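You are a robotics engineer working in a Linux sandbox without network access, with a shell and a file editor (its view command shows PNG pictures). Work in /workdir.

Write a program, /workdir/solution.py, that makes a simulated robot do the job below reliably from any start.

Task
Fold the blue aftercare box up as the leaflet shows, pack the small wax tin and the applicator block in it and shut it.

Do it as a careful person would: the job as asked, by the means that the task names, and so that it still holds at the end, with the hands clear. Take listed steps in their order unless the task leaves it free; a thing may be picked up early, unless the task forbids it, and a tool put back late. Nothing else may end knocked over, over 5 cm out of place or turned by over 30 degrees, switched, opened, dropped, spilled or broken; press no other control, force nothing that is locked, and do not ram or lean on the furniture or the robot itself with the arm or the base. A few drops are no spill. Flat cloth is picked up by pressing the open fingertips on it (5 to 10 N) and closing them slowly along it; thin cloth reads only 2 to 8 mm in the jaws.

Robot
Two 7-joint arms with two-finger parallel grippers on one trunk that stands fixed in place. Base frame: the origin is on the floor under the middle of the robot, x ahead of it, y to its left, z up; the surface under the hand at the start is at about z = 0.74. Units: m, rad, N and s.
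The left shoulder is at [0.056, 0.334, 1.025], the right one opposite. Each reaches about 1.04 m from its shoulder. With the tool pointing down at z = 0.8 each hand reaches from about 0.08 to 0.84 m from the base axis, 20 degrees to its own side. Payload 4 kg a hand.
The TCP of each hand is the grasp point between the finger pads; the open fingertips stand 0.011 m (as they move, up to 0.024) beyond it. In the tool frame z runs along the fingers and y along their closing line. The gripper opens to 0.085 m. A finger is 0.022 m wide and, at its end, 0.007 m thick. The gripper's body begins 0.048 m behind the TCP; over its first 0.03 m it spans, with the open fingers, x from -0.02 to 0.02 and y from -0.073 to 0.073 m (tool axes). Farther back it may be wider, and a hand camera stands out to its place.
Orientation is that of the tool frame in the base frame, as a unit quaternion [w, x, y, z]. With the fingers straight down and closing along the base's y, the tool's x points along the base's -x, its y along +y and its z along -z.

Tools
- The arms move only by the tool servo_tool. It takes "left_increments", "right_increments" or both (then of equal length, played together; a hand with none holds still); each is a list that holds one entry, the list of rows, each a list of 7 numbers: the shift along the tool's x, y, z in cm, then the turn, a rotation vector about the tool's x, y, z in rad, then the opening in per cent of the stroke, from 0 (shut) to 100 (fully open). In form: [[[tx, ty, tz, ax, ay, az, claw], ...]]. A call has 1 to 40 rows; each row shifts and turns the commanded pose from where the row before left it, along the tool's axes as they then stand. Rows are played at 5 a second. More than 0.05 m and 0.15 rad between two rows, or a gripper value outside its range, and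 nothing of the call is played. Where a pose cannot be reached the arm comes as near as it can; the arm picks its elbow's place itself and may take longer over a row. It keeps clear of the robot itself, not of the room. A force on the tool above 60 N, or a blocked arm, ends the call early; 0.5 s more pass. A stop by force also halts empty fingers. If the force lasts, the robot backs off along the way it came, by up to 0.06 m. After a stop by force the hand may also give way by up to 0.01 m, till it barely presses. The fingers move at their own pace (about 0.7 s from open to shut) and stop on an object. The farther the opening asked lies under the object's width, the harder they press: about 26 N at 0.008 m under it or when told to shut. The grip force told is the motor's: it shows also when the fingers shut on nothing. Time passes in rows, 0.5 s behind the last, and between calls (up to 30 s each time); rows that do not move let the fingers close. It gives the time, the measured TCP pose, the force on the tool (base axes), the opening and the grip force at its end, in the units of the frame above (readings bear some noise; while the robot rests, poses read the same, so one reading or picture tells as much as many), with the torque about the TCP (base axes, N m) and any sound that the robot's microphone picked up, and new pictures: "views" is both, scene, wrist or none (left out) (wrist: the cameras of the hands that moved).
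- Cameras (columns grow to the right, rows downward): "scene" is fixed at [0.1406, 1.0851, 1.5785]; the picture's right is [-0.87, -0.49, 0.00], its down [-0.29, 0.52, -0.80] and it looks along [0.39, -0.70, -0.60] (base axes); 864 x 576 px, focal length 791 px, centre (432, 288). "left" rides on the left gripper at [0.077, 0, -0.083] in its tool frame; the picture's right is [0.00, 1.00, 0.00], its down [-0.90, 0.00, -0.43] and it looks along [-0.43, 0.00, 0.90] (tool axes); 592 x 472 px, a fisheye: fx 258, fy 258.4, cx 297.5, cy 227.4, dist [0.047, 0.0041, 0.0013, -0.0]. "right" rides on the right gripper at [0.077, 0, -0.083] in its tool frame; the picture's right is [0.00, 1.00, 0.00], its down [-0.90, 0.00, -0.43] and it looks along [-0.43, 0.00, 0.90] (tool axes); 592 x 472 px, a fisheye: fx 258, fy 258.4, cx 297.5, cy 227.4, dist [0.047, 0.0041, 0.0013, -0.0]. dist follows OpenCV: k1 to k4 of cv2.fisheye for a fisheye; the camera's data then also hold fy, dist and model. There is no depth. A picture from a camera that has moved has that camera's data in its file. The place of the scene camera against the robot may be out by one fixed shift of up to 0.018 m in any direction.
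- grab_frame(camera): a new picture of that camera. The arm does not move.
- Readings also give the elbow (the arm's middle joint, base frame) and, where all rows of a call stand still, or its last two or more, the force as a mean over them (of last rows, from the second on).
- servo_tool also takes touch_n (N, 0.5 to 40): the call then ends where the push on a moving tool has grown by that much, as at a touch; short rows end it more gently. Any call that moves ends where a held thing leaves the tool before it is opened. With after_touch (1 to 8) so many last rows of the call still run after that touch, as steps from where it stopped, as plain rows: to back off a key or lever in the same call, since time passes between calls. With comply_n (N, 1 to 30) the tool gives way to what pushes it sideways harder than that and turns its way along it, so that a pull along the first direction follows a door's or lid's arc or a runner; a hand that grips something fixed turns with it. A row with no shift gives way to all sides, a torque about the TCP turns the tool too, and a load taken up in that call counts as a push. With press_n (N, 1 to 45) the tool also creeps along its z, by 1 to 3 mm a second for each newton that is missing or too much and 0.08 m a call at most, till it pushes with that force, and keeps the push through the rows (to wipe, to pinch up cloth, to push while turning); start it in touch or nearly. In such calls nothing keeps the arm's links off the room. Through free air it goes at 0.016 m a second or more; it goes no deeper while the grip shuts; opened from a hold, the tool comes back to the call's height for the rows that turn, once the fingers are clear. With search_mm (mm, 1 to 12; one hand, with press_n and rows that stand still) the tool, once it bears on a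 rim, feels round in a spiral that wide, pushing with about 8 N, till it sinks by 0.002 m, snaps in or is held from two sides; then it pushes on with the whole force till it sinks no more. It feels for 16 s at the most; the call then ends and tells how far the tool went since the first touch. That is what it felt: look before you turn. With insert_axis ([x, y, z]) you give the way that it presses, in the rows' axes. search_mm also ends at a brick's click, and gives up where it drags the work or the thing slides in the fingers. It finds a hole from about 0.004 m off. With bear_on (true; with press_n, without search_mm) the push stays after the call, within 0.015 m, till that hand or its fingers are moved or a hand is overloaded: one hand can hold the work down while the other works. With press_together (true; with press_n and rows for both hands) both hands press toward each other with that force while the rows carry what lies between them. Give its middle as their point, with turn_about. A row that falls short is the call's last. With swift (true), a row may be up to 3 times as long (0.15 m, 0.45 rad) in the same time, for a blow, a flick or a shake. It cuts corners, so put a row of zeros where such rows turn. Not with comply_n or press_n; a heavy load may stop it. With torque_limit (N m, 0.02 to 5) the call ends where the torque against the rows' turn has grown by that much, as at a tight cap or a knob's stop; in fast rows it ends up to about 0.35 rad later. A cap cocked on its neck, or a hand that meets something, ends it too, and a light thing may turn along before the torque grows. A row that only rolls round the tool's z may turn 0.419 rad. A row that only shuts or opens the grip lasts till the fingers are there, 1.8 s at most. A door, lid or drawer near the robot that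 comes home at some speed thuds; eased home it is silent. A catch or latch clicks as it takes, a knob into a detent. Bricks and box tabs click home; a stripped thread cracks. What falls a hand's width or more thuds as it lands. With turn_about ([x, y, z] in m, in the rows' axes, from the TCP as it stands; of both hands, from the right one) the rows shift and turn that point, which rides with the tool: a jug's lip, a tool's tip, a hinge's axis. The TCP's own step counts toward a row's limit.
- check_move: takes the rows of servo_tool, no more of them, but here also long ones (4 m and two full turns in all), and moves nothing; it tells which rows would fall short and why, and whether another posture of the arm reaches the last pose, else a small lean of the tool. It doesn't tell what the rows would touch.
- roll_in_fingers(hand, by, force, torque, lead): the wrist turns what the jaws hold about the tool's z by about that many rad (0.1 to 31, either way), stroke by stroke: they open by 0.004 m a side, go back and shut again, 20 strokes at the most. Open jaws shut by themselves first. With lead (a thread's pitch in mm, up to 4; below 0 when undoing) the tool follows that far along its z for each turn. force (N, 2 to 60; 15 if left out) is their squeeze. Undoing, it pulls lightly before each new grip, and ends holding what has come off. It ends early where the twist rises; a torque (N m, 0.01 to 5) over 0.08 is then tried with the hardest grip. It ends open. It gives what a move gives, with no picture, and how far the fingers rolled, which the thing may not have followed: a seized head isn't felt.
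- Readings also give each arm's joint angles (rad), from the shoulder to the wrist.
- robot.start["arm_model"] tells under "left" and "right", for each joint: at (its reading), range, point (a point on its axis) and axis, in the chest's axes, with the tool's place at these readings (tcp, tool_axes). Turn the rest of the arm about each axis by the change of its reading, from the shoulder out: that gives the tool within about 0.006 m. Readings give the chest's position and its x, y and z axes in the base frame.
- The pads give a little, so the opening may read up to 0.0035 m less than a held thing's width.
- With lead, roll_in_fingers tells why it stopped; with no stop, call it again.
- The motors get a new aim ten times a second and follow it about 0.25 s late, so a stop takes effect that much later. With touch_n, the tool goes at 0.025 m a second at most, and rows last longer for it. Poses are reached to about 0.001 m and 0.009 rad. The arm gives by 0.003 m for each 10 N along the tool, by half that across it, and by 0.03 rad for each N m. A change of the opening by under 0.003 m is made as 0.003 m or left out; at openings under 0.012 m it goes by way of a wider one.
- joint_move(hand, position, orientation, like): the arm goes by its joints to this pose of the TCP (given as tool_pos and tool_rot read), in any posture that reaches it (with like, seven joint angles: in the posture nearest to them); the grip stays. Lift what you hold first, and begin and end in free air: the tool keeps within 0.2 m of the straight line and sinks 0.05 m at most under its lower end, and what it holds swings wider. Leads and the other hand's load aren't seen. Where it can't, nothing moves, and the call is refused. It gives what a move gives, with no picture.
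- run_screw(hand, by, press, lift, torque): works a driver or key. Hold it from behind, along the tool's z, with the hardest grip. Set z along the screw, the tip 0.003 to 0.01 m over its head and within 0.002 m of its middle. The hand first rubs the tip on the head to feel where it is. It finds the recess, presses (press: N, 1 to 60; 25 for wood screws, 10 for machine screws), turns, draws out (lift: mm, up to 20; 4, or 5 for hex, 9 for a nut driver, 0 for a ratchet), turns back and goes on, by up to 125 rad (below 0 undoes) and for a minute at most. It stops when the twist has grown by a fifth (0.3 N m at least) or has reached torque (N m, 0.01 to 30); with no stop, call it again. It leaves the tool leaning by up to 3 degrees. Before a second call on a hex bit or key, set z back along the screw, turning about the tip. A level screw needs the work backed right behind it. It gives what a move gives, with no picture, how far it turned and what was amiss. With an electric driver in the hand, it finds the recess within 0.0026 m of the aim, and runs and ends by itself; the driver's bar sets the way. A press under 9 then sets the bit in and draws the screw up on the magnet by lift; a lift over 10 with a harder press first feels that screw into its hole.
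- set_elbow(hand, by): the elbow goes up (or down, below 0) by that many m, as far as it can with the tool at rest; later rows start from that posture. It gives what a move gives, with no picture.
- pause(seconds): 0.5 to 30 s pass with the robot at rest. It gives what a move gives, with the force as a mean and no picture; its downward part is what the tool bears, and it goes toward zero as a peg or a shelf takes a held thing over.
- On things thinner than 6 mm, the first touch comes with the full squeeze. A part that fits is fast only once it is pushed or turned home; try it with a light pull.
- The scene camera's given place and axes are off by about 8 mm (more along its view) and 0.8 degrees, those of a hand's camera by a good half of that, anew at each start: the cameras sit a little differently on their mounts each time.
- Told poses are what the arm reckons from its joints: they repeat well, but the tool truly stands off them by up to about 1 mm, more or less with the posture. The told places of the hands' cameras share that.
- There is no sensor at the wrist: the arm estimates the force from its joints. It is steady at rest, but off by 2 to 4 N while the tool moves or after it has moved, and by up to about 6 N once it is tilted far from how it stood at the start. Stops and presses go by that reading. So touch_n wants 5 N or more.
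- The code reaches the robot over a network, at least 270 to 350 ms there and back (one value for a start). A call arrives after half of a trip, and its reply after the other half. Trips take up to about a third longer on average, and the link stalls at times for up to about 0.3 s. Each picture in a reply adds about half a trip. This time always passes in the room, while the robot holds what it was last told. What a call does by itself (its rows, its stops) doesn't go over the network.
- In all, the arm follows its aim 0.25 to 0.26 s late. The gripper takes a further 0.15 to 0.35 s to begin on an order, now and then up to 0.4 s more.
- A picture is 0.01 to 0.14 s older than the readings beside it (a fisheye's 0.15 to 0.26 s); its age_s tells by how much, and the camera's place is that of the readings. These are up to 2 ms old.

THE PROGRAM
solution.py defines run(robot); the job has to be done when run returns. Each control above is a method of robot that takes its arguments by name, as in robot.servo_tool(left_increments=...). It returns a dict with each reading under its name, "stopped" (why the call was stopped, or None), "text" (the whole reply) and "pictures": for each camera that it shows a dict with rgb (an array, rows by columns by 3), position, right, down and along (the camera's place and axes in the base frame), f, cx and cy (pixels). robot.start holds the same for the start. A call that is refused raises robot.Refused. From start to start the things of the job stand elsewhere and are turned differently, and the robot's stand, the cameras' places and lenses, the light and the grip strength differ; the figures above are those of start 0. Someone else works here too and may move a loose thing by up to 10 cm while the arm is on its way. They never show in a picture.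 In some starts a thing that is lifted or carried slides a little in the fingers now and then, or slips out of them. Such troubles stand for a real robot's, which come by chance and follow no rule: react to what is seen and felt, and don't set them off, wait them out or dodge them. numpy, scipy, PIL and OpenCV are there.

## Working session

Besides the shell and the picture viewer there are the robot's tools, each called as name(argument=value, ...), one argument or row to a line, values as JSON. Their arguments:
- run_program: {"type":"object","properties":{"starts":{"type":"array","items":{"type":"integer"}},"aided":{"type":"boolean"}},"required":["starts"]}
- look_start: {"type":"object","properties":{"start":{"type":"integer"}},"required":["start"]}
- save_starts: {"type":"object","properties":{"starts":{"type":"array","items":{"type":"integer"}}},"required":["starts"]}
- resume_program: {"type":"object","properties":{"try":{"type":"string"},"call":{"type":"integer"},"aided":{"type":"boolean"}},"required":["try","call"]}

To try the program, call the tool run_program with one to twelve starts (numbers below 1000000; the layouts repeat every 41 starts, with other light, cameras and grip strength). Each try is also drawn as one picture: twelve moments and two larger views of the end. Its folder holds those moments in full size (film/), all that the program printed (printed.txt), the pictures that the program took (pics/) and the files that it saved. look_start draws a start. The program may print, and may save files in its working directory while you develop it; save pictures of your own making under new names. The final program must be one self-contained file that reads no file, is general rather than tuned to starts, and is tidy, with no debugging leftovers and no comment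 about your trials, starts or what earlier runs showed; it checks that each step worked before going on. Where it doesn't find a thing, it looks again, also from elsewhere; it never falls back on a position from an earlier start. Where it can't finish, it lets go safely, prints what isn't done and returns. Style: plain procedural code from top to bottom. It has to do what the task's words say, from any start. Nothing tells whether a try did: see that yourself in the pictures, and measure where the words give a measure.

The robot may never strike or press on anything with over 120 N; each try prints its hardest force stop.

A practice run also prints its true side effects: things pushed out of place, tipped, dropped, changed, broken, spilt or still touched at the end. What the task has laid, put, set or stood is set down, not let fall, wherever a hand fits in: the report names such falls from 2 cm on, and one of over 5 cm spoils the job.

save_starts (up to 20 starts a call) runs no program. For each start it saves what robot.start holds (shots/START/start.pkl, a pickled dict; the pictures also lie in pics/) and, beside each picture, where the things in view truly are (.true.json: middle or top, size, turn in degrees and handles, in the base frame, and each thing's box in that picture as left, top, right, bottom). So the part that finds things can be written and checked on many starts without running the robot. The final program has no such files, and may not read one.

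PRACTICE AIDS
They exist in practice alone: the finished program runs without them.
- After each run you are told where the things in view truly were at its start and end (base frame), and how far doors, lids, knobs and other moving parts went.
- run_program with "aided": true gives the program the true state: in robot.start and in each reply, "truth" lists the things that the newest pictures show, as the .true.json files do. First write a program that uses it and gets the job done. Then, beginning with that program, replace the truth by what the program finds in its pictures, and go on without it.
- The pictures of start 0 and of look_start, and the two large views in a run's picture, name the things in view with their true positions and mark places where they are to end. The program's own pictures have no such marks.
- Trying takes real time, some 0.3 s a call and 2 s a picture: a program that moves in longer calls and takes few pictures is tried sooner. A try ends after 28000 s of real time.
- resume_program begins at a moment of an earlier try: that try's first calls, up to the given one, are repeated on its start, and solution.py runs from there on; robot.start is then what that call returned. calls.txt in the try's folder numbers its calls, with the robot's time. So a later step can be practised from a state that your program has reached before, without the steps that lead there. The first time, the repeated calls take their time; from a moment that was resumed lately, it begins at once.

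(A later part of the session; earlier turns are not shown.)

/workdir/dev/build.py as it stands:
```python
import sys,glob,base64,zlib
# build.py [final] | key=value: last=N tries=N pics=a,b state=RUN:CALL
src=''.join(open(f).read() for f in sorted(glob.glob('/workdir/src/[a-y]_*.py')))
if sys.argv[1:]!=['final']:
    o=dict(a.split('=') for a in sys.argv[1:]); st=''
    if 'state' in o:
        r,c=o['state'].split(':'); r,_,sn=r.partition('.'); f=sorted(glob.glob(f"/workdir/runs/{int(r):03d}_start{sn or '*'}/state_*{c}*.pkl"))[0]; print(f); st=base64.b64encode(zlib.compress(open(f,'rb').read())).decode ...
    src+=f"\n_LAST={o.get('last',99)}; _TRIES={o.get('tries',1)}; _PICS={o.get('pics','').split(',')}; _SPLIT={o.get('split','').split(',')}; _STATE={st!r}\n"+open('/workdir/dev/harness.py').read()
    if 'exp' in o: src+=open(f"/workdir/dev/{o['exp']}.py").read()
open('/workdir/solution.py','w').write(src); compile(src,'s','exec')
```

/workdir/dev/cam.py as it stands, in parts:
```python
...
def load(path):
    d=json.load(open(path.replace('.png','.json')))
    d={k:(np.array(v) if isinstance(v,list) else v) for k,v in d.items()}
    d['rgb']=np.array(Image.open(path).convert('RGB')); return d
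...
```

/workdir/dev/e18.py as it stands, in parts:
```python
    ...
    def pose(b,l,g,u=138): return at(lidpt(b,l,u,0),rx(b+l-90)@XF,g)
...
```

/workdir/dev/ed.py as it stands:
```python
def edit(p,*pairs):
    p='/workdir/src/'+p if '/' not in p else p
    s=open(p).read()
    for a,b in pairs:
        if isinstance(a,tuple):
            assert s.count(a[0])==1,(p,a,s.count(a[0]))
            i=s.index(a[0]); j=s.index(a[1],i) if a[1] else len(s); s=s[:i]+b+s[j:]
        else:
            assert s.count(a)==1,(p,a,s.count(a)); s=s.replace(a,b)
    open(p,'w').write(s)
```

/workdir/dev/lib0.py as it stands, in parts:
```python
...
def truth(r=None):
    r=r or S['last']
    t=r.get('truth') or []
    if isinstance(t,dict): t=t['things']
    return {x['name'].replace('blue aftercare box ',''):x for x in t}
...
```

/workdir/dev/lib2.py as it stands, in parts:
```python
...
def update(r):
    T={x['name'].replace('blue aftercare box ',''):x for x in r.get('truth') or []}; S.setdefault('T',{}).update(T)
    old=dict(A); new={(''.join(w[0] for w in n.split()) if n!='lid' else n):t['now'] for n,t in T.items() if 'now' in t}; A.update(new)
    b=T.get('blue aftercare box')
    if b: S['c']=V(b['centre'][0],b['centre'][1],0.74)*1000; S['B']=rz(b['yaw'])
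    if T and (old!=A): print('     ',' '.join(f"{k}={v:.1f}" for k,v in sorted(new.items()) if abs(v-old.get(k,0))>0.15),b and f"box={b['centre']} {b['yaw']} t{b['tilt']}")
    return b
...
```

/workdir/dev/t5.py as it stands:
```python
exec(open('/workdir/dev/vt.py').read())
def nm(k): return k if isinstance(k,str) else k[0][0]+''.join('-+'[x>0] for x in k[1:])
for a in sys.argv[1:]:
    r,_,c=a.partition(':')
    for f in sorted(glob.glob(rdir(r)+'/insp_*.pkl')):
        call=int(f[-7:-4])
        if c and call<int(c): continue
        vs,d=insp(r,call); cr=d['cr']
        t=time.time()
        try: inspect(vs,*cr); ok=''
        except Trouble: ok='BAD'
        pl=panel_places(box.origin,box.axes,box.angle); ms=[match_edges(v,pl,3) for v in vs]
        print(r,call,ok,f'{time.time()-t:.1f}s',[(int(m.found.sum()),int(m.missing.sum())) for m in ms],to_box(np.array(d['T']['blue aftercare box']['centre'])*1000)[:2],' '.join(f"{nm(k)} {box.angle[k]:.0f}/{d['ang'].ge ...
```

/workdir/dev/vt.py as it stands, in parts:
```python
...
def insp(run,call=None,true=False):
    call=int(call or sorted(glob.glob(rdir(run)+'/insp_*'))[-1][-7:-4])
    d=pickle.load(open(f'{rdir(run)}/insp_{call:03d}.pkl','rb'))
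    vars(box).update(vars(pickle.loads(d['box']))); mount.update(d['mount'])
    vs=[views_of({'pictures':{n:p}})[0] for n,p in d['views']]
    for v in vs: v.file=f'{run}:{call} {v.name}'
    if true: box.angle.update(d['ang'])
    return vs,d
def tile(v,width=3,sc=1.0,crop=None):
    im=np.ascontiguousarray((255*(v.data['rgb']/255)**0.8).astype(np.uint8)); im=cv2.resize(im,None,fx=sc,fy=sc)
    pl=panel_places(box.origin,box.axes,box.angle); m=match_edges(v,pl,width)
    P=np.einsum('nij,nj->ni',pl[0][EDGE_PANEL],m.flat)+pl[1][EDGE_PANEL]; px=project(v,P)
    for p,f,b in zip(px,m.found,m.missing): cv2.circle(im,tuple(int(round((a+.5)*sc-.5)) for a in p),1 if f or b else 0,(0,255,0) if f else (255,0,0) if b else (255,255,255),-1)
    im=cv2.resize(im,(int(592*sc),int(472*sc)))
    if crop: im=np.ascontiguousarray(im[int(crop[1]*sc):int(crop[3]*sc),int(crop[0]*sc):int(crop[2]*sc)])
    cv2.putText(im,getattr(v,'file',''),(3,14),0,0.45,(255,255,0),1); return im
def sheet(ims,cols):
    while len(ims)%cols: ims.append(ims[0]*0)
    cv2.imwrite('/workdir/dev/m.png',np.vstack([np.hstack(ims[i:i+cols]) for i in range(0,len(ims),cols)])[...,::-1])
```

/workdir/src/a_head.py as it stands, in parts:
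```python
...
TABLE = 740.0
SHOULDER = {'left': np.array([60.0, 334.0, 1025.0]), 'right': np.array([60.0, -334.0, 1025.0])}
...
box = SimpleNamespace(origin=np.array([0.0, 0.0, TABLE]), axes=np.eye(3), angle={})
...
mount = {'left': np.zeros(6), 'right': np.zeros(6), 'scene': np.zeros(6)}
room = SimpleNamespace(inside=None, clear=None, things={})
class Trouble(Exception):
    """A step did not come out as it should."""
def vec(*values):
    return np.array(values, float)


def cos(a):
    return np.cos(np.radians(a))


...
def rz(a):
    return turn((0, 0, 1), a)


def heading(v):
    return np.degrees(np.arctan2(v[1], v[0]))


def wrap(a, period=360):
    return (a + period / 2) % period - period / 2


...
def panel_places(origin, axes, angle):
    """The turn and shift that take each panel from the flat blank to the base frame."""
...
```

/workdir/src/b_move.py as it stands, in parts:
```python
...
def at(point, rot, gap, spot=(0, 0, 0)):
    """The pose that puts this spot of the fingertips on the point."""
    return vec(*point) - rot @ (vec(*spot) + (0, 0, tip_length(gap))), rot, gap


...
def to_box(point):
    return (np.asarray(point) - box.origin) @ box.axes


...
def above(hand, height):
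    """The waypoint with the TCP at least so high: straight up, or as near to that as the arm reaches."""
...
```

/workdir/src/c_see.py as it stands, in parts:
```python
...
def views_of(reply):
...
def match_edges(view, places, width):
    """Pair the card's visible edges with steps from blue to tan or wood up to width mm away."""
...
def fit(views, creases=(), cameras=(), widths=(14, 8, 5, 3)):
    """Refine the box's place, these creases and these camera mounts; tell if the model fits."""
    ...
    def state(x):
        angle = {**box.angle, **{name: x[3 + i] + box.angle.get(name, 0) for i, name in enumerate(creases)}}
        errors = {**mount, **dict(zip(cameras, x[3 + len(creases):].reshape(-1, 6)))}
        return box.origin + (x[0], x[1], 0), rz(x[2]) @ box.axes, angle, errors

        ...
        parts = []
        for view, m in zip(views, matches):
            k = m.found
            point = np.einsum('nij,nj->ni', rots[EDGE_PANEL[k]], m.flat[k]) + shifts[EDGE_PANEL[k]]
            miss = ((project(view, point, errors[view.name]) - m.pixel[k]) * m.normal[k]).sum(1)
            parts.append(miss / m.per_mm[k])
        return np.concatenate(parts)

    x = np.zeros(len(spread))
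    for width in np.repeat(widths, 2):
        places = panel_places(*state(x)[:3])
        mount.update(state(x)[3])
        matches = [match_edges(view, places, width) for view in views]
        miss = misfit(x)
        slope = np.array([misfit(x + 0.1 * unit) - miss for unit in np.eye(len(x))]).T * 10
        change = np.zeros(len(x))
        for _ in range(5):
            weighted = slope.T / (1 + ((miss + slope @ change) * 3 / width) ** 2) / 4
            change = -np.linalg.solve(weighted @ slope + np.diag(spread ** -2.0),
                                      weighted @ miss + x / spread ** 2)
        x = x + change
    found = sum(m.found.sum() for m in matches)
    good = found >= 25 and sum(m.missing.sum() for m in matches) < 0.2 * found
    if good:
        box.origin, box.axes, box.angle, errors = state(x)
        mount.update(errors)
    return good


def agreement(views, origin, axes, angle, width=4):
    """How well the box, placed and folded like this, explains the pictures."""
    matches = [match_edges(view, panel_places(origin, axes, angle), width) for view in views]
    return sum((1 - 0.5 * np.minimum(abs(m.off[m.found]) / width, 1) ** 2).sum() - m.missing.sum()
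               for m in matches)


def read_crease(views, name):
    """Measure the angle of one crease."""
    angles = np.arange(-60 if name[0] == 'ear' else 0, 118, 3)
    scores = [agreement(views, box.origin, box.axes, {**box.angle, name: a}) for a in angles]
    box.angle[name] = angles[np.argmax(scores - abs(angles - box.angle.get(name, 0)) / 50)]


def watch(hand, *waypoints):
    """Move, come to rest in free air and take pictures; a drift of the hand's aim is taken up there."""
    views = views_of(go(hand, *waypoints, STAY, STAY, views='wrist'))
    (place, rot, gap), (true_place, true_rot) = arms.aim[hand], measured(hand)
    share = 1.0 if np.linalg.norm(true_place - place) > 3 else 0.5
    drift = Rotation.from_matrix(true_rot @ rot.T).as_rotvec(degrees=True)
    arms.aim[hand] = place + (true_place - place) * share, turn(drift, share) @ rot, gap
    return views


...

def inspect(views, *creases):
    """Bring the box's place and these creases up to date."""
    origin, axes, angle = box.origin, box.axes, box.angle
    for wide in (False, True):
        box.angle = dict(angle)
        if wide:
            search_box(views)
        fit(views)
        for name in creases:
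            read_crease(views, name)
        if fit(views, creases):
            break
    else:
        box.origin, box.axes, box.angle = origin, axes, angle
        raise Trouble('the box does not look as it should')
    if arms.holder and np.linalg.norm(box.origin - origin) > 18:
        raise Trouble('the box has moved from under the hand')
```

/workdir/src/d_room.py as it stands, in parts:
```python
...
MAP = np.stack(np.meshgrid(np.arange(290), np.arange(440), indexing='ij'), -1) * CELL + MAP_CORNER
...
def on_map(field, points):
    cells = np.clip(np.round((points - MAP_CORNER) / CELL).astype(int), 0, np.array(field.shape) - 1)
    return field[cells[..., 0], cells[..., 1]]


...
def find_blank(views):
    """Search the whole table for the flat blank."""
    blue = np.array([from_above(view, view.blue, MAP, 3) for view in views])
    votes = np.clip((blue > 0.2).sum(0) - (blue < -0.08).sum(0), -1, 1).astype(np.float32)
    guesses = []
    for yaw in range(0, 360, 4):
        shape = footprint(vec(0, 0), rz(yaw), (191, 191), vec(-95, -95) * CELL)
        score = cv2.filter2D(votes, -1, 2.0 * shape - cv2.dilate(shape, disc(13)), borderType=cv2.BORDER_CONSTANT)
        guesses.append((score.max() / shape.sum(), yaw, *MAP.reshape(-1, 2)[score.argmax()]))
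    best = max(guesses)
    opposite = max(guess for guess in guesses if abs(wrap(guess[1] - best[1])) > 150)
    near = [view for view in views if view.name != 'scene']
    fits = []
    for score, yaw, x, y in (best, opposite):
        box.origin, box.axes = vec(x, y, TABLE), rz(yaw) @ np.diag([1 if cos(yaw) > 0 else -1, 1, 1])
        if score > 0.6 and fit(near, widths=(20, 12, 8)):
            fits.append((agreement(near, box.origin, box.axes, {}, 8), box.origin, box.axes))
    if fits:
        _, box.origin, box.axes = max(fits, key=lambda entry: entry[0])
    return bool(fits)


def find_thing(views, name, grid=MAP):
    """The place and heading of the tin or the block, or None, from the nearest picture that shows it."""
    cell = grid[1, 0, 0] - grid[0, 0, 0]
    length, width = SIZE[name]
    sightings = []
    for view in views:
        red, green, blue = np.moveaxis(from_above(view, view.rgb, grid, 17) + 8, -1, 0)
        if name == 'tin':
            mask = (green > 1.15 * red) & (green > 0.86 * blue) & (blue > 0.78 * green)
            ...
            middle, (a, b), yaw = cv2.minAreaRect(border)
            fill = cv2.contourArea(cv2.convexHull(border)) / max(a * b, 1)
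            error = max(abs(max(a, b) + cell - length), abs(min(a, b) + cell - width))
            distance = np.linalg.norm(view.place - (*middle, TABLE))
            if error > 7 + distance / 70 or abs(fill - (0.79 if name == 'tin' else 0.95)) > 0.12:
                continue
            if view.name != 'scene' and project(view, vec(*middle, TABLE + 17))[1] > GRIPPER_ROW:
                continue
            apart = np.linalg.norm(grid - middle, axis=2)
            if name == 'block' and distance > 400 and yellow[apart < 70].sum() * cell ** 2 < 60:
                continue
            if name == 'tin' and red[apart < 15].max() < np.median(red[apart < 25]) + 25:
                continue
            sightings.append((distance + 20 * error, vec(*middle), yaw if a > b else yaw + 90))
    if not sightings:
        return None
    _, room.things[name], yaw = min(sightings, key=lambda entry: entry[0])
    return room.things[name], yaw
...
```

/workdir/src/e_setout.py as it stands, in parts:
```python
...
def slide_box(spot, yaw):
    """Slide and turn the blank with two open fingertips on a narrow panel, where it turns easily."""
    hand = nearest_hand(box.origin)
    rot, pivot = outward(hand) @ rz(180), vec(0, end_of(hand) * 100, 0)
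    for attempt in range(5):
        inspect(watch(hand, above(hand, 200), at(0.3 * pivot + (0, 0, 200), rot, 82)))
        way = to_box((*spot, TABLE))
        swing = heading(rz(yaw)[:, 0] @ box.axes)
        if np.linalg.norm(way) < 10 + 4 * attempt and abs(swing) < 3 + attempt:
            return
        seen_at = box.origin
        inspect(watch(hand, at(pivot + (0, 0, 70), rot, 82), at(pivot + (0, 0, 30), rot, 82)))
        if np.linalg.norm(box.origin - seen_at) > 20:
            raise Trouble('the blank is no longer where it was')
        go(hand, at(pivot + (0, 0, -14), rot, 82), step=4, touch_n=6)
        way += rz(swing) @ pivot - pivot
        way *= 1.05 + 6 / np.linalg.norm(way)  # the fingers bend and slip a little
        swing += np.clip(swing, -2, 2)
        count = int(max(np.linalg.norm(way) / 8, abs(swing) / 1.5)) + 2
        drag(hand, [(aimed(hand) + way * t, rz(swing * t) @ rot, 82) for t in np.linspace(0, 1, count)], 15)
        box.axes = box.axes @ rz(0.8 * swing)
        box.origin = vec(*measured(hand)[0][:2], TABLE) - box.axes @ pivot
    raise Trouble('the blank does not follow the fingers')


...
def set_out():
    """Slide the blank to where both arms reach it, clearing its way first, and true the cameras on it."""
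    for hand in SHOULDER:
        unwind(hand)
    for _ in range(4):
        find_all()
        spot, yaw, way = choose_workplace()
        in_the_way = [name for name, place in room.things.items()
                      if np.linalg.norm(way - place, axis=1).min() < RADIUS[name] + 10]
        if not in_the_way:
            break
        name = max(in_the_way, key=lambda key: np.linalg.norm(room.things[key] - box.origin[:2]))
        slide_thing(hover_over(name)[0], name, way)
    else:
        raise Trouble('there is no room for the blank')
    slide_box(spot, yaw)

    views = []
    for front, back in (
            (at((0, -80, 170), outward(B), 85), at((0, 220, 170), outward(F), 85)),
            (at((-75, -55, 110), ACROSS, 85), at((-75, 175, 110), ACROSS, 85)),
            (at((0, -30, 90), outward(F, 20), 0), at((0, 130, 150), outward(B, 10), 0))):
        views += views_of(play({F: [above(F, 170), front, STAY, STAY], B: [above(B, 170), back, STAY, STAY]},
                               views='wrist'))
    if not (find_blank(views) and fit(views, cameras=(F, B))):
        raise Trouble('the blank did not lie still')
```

run_program(
  starts=[0,27,13],
  aided=true,
)

```text
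start 0: the program ran to its end; ended at 127 s after 40 calls; force stops 0; side effects: none; picture: runs/071_start0/film.png
truly, at the start (base frame, m): blue aftercare box middle [0.656, 0.206, 0.741], turned 15.0 degrees; small wax tin middle [0.472, 0.011, 0.749], turned -15.0 degrees; blue aftercare box inside top [0.655, 0.208, 0.743], turned 15.0 degrees; applicator block middle [0.608, -0.152, 0.749], turned -107.0 degrees; blue aftercare box left lid wing middle [0.511, 0.387, 0.741], turned to 0.0 degrees (shut 90.0, open 0.0); blue aftercare box left back ear middle [0.529, 0.282, 0.741], turned to 0.0 degrees (shut 90.0, open 0.0); blue aftercare box lid middle [0.6, 0.408, 0.741], turned to 0.0 degrees (shut 90.0, open 0.0); blue aftercare box back wall middle [0.627, 0.309, 0.741], turned to -0.0 degrees (shut 90.0, open 0.0); blue aftercare box lid flap middle [0.575, 0.502, 0.741], turned to 0.0 degrees (shut 90.0, open 0.0); blue aftercare box right lid wing middle [0.688, 0.435, 0.741], turned to 0.0 degrees (shut 90.0, open 0.0); blue aftercare box left side middle [0.557, 0.179, 0.741], turned to -0.0 degrees (shut 90.0, open 0.0); blue aftercare box right back ear middle [0.726, 0.336, 0.741], turned to 0.0 degrees (shut 90.0, open 0.0); blue aftercare box left front ear middle [0.586, 0.075, 0.741], turned to -0.0 degrees (shut 90.0, open 0.0); blue aftercare box right side middle [0.754, 0.233, 0.741], turned to -0.0 degrees (shut 90.0, open 0.0); blue aftercare box inner wall middle [0.7, 0.047, 0.741], turned to 0.0 degrees (shut 90.0, open 0.0); blue aftercare box wall top middle [0.692, 0.075, 0.741], turned to -0.0 degrees (shut 90.0, open 0.0)
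truly, at the end (base frame, m): blue aftercare box middle [0.538, 0.107, 0.742], turned 1.0 degrees; small wax tin middle [0.47, -0.128, 0.749], turned -15.0 degrees; blue aftercare box inside top [0.538, 0.109, 0.743], turned 1.0 degrees; applicator block middle [0.608, -0.152, 0.749], turned -107.0 degrees; blue aftercare box front wall middle [0.54, 0.0, 0.742], turned to -0.0 degrees (shut 90.0, open 0.0); blue aftercare box right side middle [0.64, 0.108, 0.742], turned to 0.0 degrees (shut 90.0, open 0.0); blue aftercare box wall top middle [0.54, -0.029, 0.741], turned to 0.0 degrees (shut 90.0, open 0.0); blue aftercare box left side middle [0.436, 0.105, 0.742], turned to 0.0 degrees (shut 90.0, open 0.0); blue aftercare box right front ear middle [0.642, 0.001, 0.742], turned to -0.0 degrees (shut 90.0, open 0.0); blue aftercare box inner wall middle [0.54, -0.058, 0.742], turned to 0.0 degrees (shut 90.0, open 0.0); blue aftercare box left front ear middle [0.438, -0.002, 0.742], turned to -0.0 degrees (shut 90.0, open 0.0); blue aftercare box back wall middle [0.537, 0.214, 0.742], turned to 0.0 degrees (shut 90.0, open 0.0); blue aftercare box lid middle [0.535, 0.316, 0.742], turned to -0.0 degrees (shut 90.0, open 0.0); blue aftercare box right back ear middle [0.639, 0.215, 0.742], turned to 0.1 degrees (shut 90.0, open 0.0); blue aftercare box right lid wing middle [0.627, 0.321, 0.742], turned to 0.1 degrees (shut 90.0, open 0.0); blue aftercare box left back ear middle [0.435, 0.212, 0.742], turned to 0.1 degrees (shut 90.0, open 0.0)
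truly, parts that move: blue aftercare box left lid wing turns from 90 (shut) to 0 (open) degrees: 0 at the start, 0 to 0.1 on the way, 0.1 at the end; blue aftercare box left back ear turns from 90 (shut) to 0 (open) degrees: 0 at the start, 0 to 0.1 on the way, 0.1 at the end; blue aftercare box lid turns from 90 (shut) to 0 (open) degrees: 0 at the start, 0 to 0 on the way, -0 at the end; blue aftercare box back wall turns from 90 (shut) to 0 (open) degrees: -0 at the start, -0 to -0 on the way, 0 at the end; blue aftercare box lid flap turns from 90 (shut) to 0 (open) degrees: 0 at the start, 0 to 0 on the way, -0 at the end; blue aftercare box right lid wing turns from 90 (shut) to 0 (open) degrees: 0 at the start, 0 to 0.1 on the way, 0.1 at the end; blue aftercare box left side turns from 90 (shut) to 0 (open) degrees: -0 at the start, -0 to -0 on the way, 0 at the end; blue aftercare box right back ear turns from 90 (shut) to 0 (open) degrees: 0 at the start, 0 to 0.1 on the way, 0.1 at the end
Trying to set the blank out: the box does not look as it should
The box is folded, packed and shut.

start 27: the program ran to its end; ended at 76 s after 23 calls; force stops 0; side effects: none; picture: runs/071_start27/film.png
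truly, at the start (base frame, m): blue aftercare box middle [0.679, 0.252, 0.741], turned 20.0 degrees; small wax tin middle [0.676, -0.077, 0.749], turned 112.0 degrees; blue aftercare box inside top [0.679, 0.254, 0.743], turned 20.0 degrees; applicator block middle [0.769, -0.185, 0.749], turned -123.0 degrees; blue aftercare box left back ear middle [0.547, 0.317, 0.741], turned to 0.0 degrees (shut 90.0, open 0.0); blue aftercare box left side middle [0.583, 0.217, 0.741], turned to -0.0 degrees (shut 90.0, open 0.0); blue aftercare box left lid wing middle [0.52, 0.42, 0.741], turned to 0.0 degrees (shut 90.0, open 0.0); blue aftercare box back wall middle [0.642, 0.353, 0.741], turned to -0.0 degrees (shut 90.0, open 0.0); blue aftercare box left front ear middle [0.621, 0.116, 0.741], turned to -0.0 degrees (shut 90.0, open 0.0); blue aftercare box lid middle [0.607, 0.449, 0.741], turned to 0.0 degrees (shut 90.0, open 0.0); blue aftercare box front wall middle [0.716, 0.152, 0.741], turned to -0.0 degrees (shut 90.0, open 0.0); blue aftercare box wall top middle [0.726, 0.125, 0.741], turned to -0.0 degrees (shut 90.0, open 0.0); blue aftercare box right back ear middle [0.738, 0.388, 0.741], turned to 0.0 degrees (shut 90.0, open 0.0); blue aftercare box lid flap middle [0.573, 0.54, 0.741], turned to 0.0 degrees (shut 90.0, open 0.0); blue aftercare box right side middle [0.775, 0.288, 0.741], turned to -0.0 degrees (shut 90.0, open 0.0); blue aftercare box inner wall middle [0.736, 0.098, 0.741], turned to 0.0 degrees (shut 90.0, open 0.0)
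truly, at the end (base frame, m): blue aftercare box middle [0.679, 0.252, 0.741], turned 20.0 degrees; small wax tin middle [0.676, -0.077, 0.749], turned 112.0 degrees; blue aftercare box inside top [0.679, 0.254, 0.743], turned 20.0 degrees; applicator block middle [0.769, -0.185, 0.749], turned -123.0 degrees; blue aftercare box back wall middle [0.642, 0.353, 0.741], turned to -0.0 degrees (shut 90.0, open 0.0); blue aftercare box right side middle [0.775, 0.288, 0.741], turned to -0.0 degrees (shut 90.0, open 0.0); blue aftercare box left side middle [0.583, 0.217, 0.741], turned to -0.0 degrees (shut 90.0, open 0.0); blue aftercare box right back ear middle [0.738, 0.388, 0.741], turned to 0.0 degrees (shut 90.0, open 0.0); blue aftercare box left back ear middle [0.547, 0.317, 0.741], turned to 0.0 degrees (shut 90.0, open 0.0); blue aftercare box front wall middle [0.716, 0.152, 0.741], turned to -0.0 degrees (shut 90.0, open 0.0); blue aftercare box wall top middle [0.726, 0.125, 0.741], turned to -0.0 degrees (shut 90.0, open 0.0); blue aftercare box right front ear middle [0.812, 0.187, 0.741], turned to -0.0 degrees (shut 90.0, open 0.0); blue aftercare box left front ear middle [0.621, 0.116, 0.741], turned to -0.0 degrees (shut 90.0, open 0.0); blue aftercare box lid middle [0.607, 0.449, 0.741], turned to 0.0 degrees (shut 90.0, open 0.0); blue aftercare box inner wall middle [0.736, 0.098, 0.741], turned to 0.0 degrees (shut 90.0, open 0.0); blue aftercare box right lid wing middle [0.692, 0.484, 0.741], turned to 0.0 degrees (shut 90.0, open 0.0)
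truly, parts that move: blue aftercare box left back ear turns from 90 (shut) to 0 (open) degrees: 0 at the start, 0 to 0 on the way, 0 at the end; blue aftercare box left side turns from 90 (shut) to 0 (open) degrees: -0 at the start, -0 to -0 on the way, -0 at the end; blue aftercare box left lid wing turns from 90 (shut) to 0 (open) degrees: 0 at the start, 0 to 0 on the way, 0 at the end; blue aftercare box back wall turns from 90 (shut) to 0 (open) degrees: -0 at the start, -0 to -0 on the way, -0 at the end; blue aftercare box left front ear turns from 90 (shut) to 0 (open) degrees: -0 at the start, -0 to -0 on the way, -0 at the end; blue aftercare box lid turns from 90 (shut) to 0 (open) degrees: 0 at the start, 0 to 0 on the way, 0 at the end; blue aftercare box front wall turns from 90 (shut) to 0 (open) degrees: -0 at the start, -0 to -0 on the way, -0 at the end; blue aftercare box wall top turns from 90 (shut) to 0 (open) degrees: -0 at the start, -0 to -0 on the way, -0 at the end
Trying to set the blank out: the box does not look as it should
Trying to set the blank out: the box does not look as it should
Not done: set the blank out

start 13: the program ran to its end; ended at 66 s after 24 calls; force stops 0; side effects: none; picture: runs/071_start13/film.png
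truly, at the start (base frame, m): blue aftercare box middle [0.544, 0.138, 0.741], turned -21.0 degrees; small wax tin middle [0.624, -0.183, 0.749], turned -60.0 degrees; blue aftercare box inside top [0.544, 0.14, 0.743], turned -21.0 degrees; applicator block middle [0.833, -0.067, 0.749], turned 33.0 degrees; blue aftercare box left back ear middle [0.487, 0.274, 0.741], turned to 0.0 degrees (shut 90.0, open 0.0); blue aftercare box left side middle [0.448, 0.175, 0.741], turned to -0.0 degrees (shut 90.0, open 0.0); blue aftercare box back wall middle [0.582, 0.238, 0.741], turned to -0.0 degrees (shut 90.0, open 0.0); blue aftercare box left lid wing middle [0.534, 0.37, 0.741], turned to 0.0 degrees (shut 90.0, open 0.0); blue aftercare box lid middle [0.619, 0.334, 0.741], turned to 0.0 degrees (shut 90.0, open 0.0); blue aftercare box inner wall middle [0.484, -0.015, 0.741], turned to 0.0 degrees (shut 90.0, open 0.0); blue aftercare box left front ear middle [0.41, 0.075, 0.741], turned to -0.0 degrees (shut 90.0, open 0.0); blue aftercare box wall top middle [0.495, 0.011, 0.741], turned to -0.0 degrees (shut 90.0, open 0.0); blue aftercare box right back ear middle [0.677, 0.201, 0.741], turned to 0.0 degrees (shut 90.0, open 0.0); blue aftercare box right front ear middle [0.6, 0.001, 0.741], turned to -0.0 degrees (shut 90.0, open 0.0); blue aftercare box front wall middle [0.505, 0.038, 0.741], turned to -0.0 degrees (shut 90.0, open 0.0); blue aftercare box right side middle [0.639, 0.102, 0.741], turned to -0.0 degrees (shut 90.0, open 0.0)
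truly, at the end (base frame, m): blue aftercare box middle [0.544, 0.138, 0.741], turned -21.0 degrees; small wax tin middle [0.624, -0.183, 0.749], turned -60.0 degrees; blue aftercare box inside top [0.544, 0.14, 0.743], turned -21.0 degrees; applicator block middle [0.833, -0.067, 0.749], turned 33.0 degrees; blue aftercare box back wall middle [0.582, 0.238, 0.741], turned to -0.0 degrees (shut 90.0, open 0.0); blue aftercare box left back ear middle [0.487, 0.274, 0.741], turned to 0.0 degrees (shut 90.0, open 0.0); blue aftercare box right back ear middle [0.677, 0.201, 0.741], turned to 0.0 degrees (shut 90.0, open 0.0); blue aftercare box lid middle [0.619, 0.334, 0.741], turned to 0.0 degrees (shut 90.0, open 0.0); blue aftercare box left lid wing middle [0.534, 0.37, 0.741], turned to 0.0 degrees (shut 90.0, open 0.0); blue aftercare box left side middle [0.448, 0.175, 0.741], turned to -0.0 degrees (shut 90.0, open 0.0); blue aftercare box right lid wing middle [0.705, 0.304, 0.741], turned to 0.0 degrees (shut 90.0, open 0.0); blue aftercare box right side middle [0.639, 0.102, 0.741], turned to -0.0 degrees (shut 90.0, open 0.0); leaflet middle [0.858, 0.209, 0.873], turned -86.0 degrees; blue aftercare box lid flap middle [0.654, 0.424, 0.741], turned to 0.0 degrees (shut 90.0, open 0.0); blue aftercare box front wall middle [0.505, 0.038, 0.741], turned to -0.0 degrees (shut 90.0, open 0.0); blue aftercare box left front ear middle [0.41, 0.075, 0.741], turned to -0.0 degrees (shut 90.0, open 0.0)
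truly, parts that move: blue aftercare box left back ear turns from 90 (shut) to 0 (open) degrees: 0 at the start, 0 to 0 on the way, 0 at the end; blue aftercare box left side turns from 90 (shut) to 0 (open) degrees: -0 at the start, -0 to -0 on the way, -0 at the end; blue aftercare box back wall turns from 90 (shut) to 0 (open) degrees: -0 at the start, -0 to -0 on the way, -0 at the end; blue aftercare box left lid wing turns from 90 (shut) to 0 (open) degrees: 0 at the start, 0 to 0 on the way, 0 at the end; blue aftercare box lid turns from 90 (shut) to 0 (open) degrees: 0 at the start, 0 to 0 on the way, 0 at the end; blue aftercare box inner wall turns from 90 (shut) to 0 (open) degrees: 0 at the start, 0 to 0 on the way, 0 at the end; blue aftercare box left front ear turns from 90 (shut) to 0 (open) degrees: -0 at the start, -0 to -0 on the way, -0 at the end; blue aftercare box wall top turns from 90 (shut) to 0 (open) degrees: -0 at the start, -0 to -0 on the way, -0 at the end
Trying to set the blank out: the box does not look as it should
Trying to set the blank out: the box does not look as it should
Not done: set the blank out
```

```bash
cd /workdir && python3 dev/t5.py 71.0 71.27 71.13; dev/l 71.27 . 14; cat > dev/t7.py <<'E'
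exec(open('/workdir/dev/vt.py').read())
src=open('/workdir/src/c_see.py').read(); exec(src.replace("    if good:","    print(good,found,[m.missing.sum() for m in matches],x[:3])\n    if True:"))
ims=[]
for a in sys.argv[1:]:
    r,_,c=a.partition(':'); vs,d=insp(r,c,True); fit(vs); ims+=[tile(v) for v in vs]
sheet(ims,3)
E
python3 dev/t7.py 68.21 71.27 71.13 58:77
```

```text
71.0 13  0.2s [(119, 20)] [-9.9 -3.4] 
71.0 14  0.2s [(59, 11)] [-11.1  -2.7] 
71.0 19  0.2s [(142, 9)] [-7.8 -3. ] 
71.0 20 BAD 0.7s [(60, 0)] [-7.8 -3. ] 
71.0 31  0.2s [(126, 17)] [-9.3 -2.1] 
71.0 32  0.2s [(62, 9)] [-10.8  -2.5] 
71.0 37  0.2s [(122, 19)] [-9.7 -3. ] 
71.27 6 BAD 0.7s [(89, 47)] [-3.9  0.8] 
71.27 17 BAD 0.7s [(87, 7)] [-0.7  1.7] 
71.13 5  0.2s [(172, 7)] [ 4.3 -1.4] 
71.13 6 BAD 0.7s [(20, 17)] [ 4.3 -1.4] 
71.13 17  0.2s [(174, 1)] [ 4.7 -1.8] 
71.13 18 BAD 0.7s [(23, 14)] [ 4.7 -1.8] 
/workdir/runs/071_start27
== set_out at call 0 [0. 0.] 0.0
1 8s unwind<set_out
2 20s unwind<set_out
3 22s surveys<find_all F[500 -109.7 291.3] e[0 0.3 0.3] f[-2 -1 0] o85.0/0 B[469.7 329.8 291.2] e[-0.3 -0.2 0.2] f[0 2 1] o85.0/0 
 T box[679. 252. 1.] 20.0d t0
4 27s surveys<find_all F[-237.7 158.9 292.8] e[-1.1 0.2 1.8] f[-1 0 -1] o85.0/0 B[-110.9 -274.3 292.2] e[-0.1 0.2 1.2] f[1 -1 -1] o85.0/0 
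 T box[4.1 137.7 1.] -180.0d t0
 SEE tin [688. -76.] (array([12., 1.]), 68, 0.749, 0)
 SEE block [784.2 -184.8] (array([15.2, 0.2]), -1, 0.749, 0)
5 35s stand_aside<nearest_hand F[-579.2 -531.8 276.5] e[0.9 0.2 -0.6] f[0 -1 -1] o60.5/0 
6 39s slide_box<set_out B[0.7 29.8 212.7] e[0.7 -0.2 0.8] f[0 3 -1] o82.3/0 
 T box[-3.9 0.8 1.] -0.8d t0
 SEE box[-3.9 0.8 1.] -0.8d t0 
== TROUBLE the box does not look as it should
False 148 [np.int64(31)] [ 8.6 -3.4 -4.6]
False 111 [np.int64(46)] [-7.9  9.3 -1. ]
False 48 [np.int64(37)] [-4.9  0.2 -0.4]
True 198 [np.int64(1), np.int64(0)] [ 0.9 -1.4  1.3]
```

View /workdir/dev/m.png

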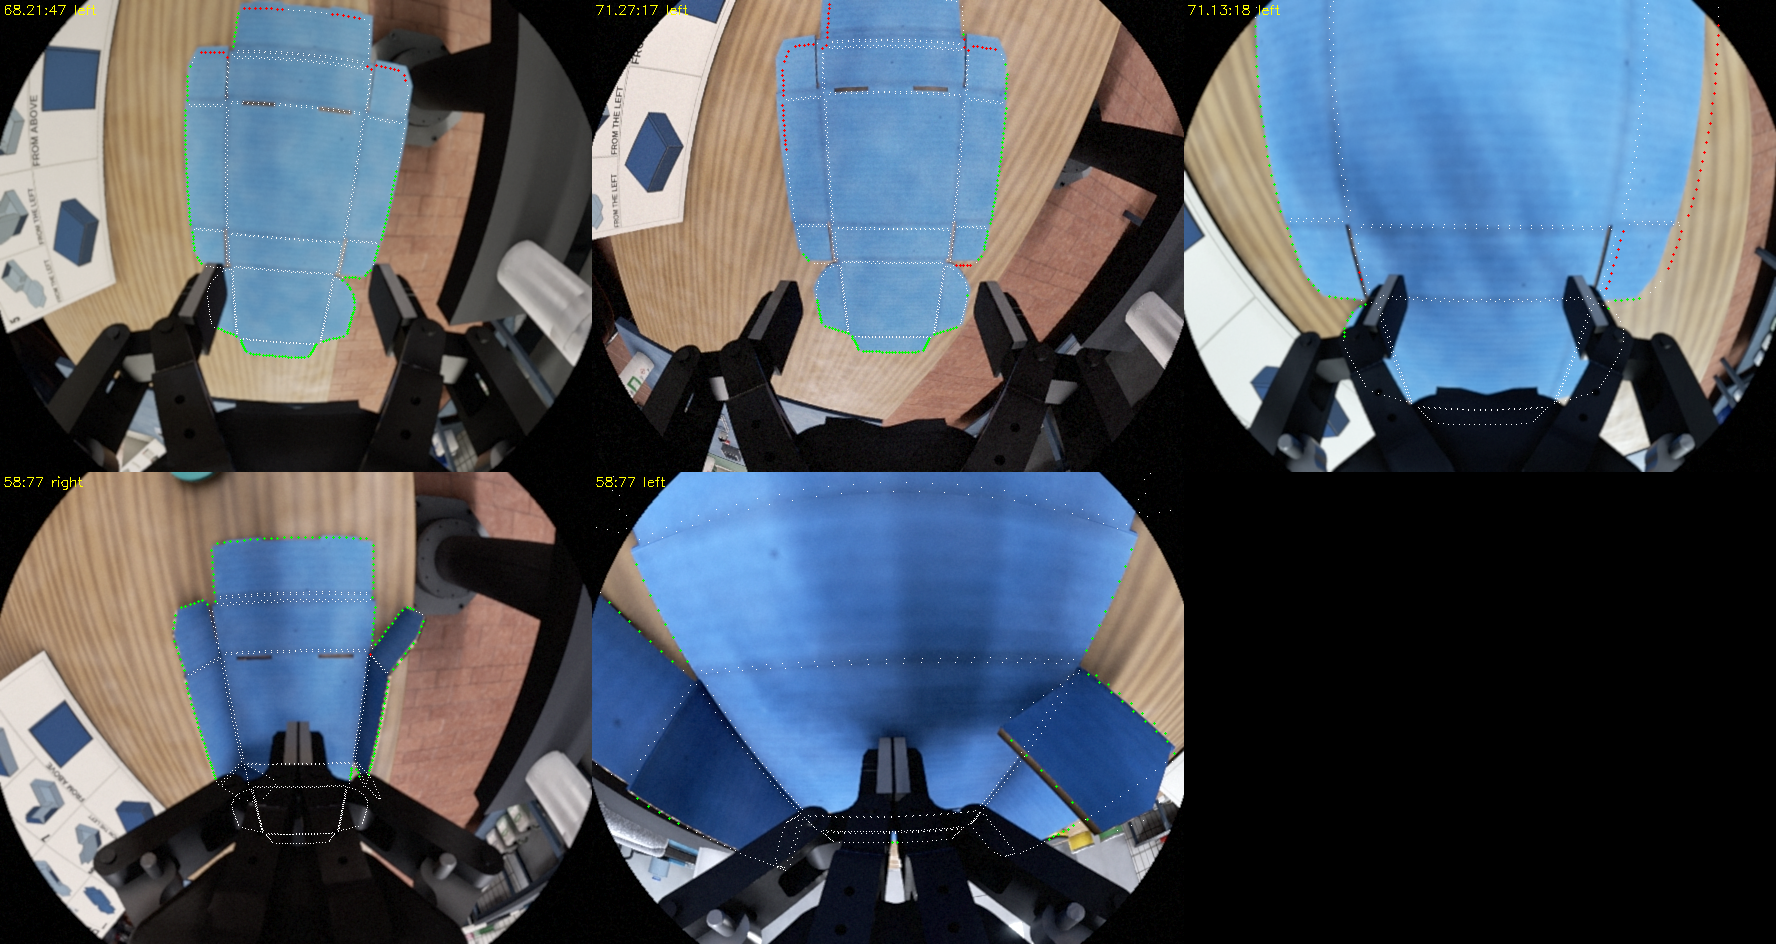

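```bash
cd /workdir && python3 - <<'E'
exec(open('dev/ed.py').read())
edit('c_see.py',
("    x = np.zeros(len(spread))\n    for width","    x, old_mount = np.zeros(len(spread)), dict(mount)\n    for width"),
("""    if good:
        box.origin, box.axes, box.angle, errors = state(x)
        mount.update(errors)
""","""    mount.update(state(x)[3] if good else old_mount)
    if good:
        box.origin, box.axes, box.angle = state(x)[:3]
"""),
(("def agreement(","def watch("),'''def read_crease(views, name):
    """Measure the angle of one crease."""
    def agreement(angle):
        places = panel_places(box.origin, box.axes, {**box.angle, name: angle})
        matches = [match_edges(view, places, 4) for view in views]
        return sum((1 - np.minimum(m.off[m.found] ** 2, 16) / 32).sum() - m.missing.sum() for m in matches)

    box.angle[name] = max(range(-60 if name[0] == 'ear' else 0, 118, 3),
                          key=lambda angle: agreement(angle) - abs(angle - box.angle.get(name, 0)) / 50)


'''),
("def inspect(views, *creases):","def inspect(views, *creases, cameras=()):"),
("        if fit(views, creases):","        if fit(views, creases, cameras):"))
edit('d_room.py',(("    fits = []","def find_thing("),'''    for score, yaw, x, y in (best, opposite):
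        box.origin, box.axes = vec(x, y, TABLE), rz(yaw) @ np.diag([1 if cos(yaw) > 0 else -1, 1, 1])
        if score > 0.6 and fit(near, cameras=tuple(SHOULDER), widths=(20, 12, 8, 5, 3)):
            return True
    return False


'''),('"""Search the whole table for the flat blank."""','"""Search the whole table for the flat blank, and true the hands\' cameras on it."""'))
edit('e_setout.py',
("        inspect(watch(hand, above(hand, 200), at(0.3 * pivot + (0, 0, 200), rot, 82)))\n","""        views = watch(hand, above(hand, 200), at(0.3 * pivot + (0, 0, 200), rot, 82))
        inspect(views, cameras=(hand,))
"""),
(("        seen_at = box.origin","            raise Trouble('the blank is no longer"),"""        views += watch(hand, at(pivot + (0, 0, 70), rot, 82), at(pivot + (0, 0, 30), rot, 82))
        if not (fit(views, cameras=(hand,)) and fit(views[1:])):
"""),
("    if not (find_blank(views) and fit(views, cameras=(F, B))):","    if not find_blank(views):"))
E
cat > dev/t8.py <<'E'
exec(open('dev/vt.py').read())
sys.path.insert(0,'dev'); from geo import truth,pose
for s in range(41):
    T=truth(s); vs=views_of(pickle.load(open(f'shots/{s}/start.pkl','rb'))); c,a=pose(T); t=time.time()
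    for k in mount: mount[k]=np.zeros(6)
    room.things={}; ok=find_blank(vs); e=box.origin[:2]-c[:2]*1000; ea=wrap(heading(box.axes[:,1])-90-np.degrees(a))
    o=f"{s} {'' if ok and np.abs(e).max()<7 and abs(ea)<1 else (ok,e,round(ea))}"
    for n,k in(('small wax tin','tin'),('applicator block','block')):
        r=find_thing(vs,k); tc=np.array(T[n]['centre'][:2])*1000
        if r is None or np.abs(r[0]-tc).max()>14: o+=f" {k} {None if r is None else r[0]-tc}"
    print(o,end='|')
print(time.time()-t)
for r,c1,c2 in(('71.0',19,20),('71.13',5,6),('71.27',6,0),('68.21',47,0)):
    v2=insp(r,c2)[0] if c2 else []; vs,d=insp(r,c1); h=vs[0].name
    inspect(vs,cameras=(h,)); print(r,to_box(np.array(d['T']['blue aftercare box']['centre'])*1000),end=' ')
    if c2: print(fit(vs+v2,cameras=(h,)),fit(v2),to_box(np.array(d['T']['blue aftercare box']['centre'])*1000),mount[h])
E
python3 dev/t8.py
```

```text
0 |1 |2 |3  block None|4 |5 |6 |7 |8  tin [  1. -21.]|9 |10 |11 |12 |13  block [-527.3 -129.4]|14  block None|15 |16 |17 |18  block [ 1.3 28. ]|19 |20 |21 |22 |23 |24 |25 |26 |27 |28 |29 (True, array([-1. , -8.3]), 0)|30 |31 |32 |33 (True, array([-5.7, -7.2]), 0)|34 (True, array([-7.8, -1.1]), 0)|35 |36 |37 |38 |39 (True, array([-0.3, -7.3]), -1) tin [ -5. -17.]|40 (True, array([-7.3, -7.4]), -1)|0.9151248931884766
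71.0 [-4.3  1.3  2. ] True True [-3.9  1.8  2. ] [ 0.1 -0.6  4.4  0.1  0.4  0.2]
71.13 [ 2.5 -3.1  1. ] True True [ 0.3 -2.   1. ] [-2.4  1.1 -4.6  0.3 -0.1 -0.3]
71.27 [-1.4 -2.   1. ] 68.21 [1.9 2.2 2. ] 
```

```bash
cd /workdir && python3 - <<'E'
exec(open('dev/ed.py').read())
edit('d_room.py',
("            if name == 'block' and distance > 400 and yellow","            if name == 'block' and grid is MAP and yellow"),
("            apart = np.linalg.norm(grid - middle, axis=2)\n","""            if room.inside is not None and on_map(room.inside, vec(*middle)) < -30:
                continue
            apart = np.linalg.norm(grid - middle, axis=2)
"""))
E
python3 dev/t8.py | head -1;  python3 dev/build.py tries=2
```

```text
0 |1 |2 |3  block None|4 |5 |6 |7 |8  tin [  1. -21.]|9 |10 |11 |12 |13  block [-26.  26.]|14  block None|15 |16 |17 |18  block [ 1.3 28. ]|19 |20 |21 |22 |23 |24 |25 |26 |27 |28 |29 (True, array([-1. , -8.3]), 0)|30 |31 |32 |33 (True, array([-5.7, -7.2]), 0)|34 (True, array([-7.8, -1.1]), 0)|35 |36 |37 |38 |39 (True, array([-0.3, -7.3]), -1) tin [ -5. -17.]|40 (True, array([-7.3, -7.4]), -1)|0.8859531879425049
```

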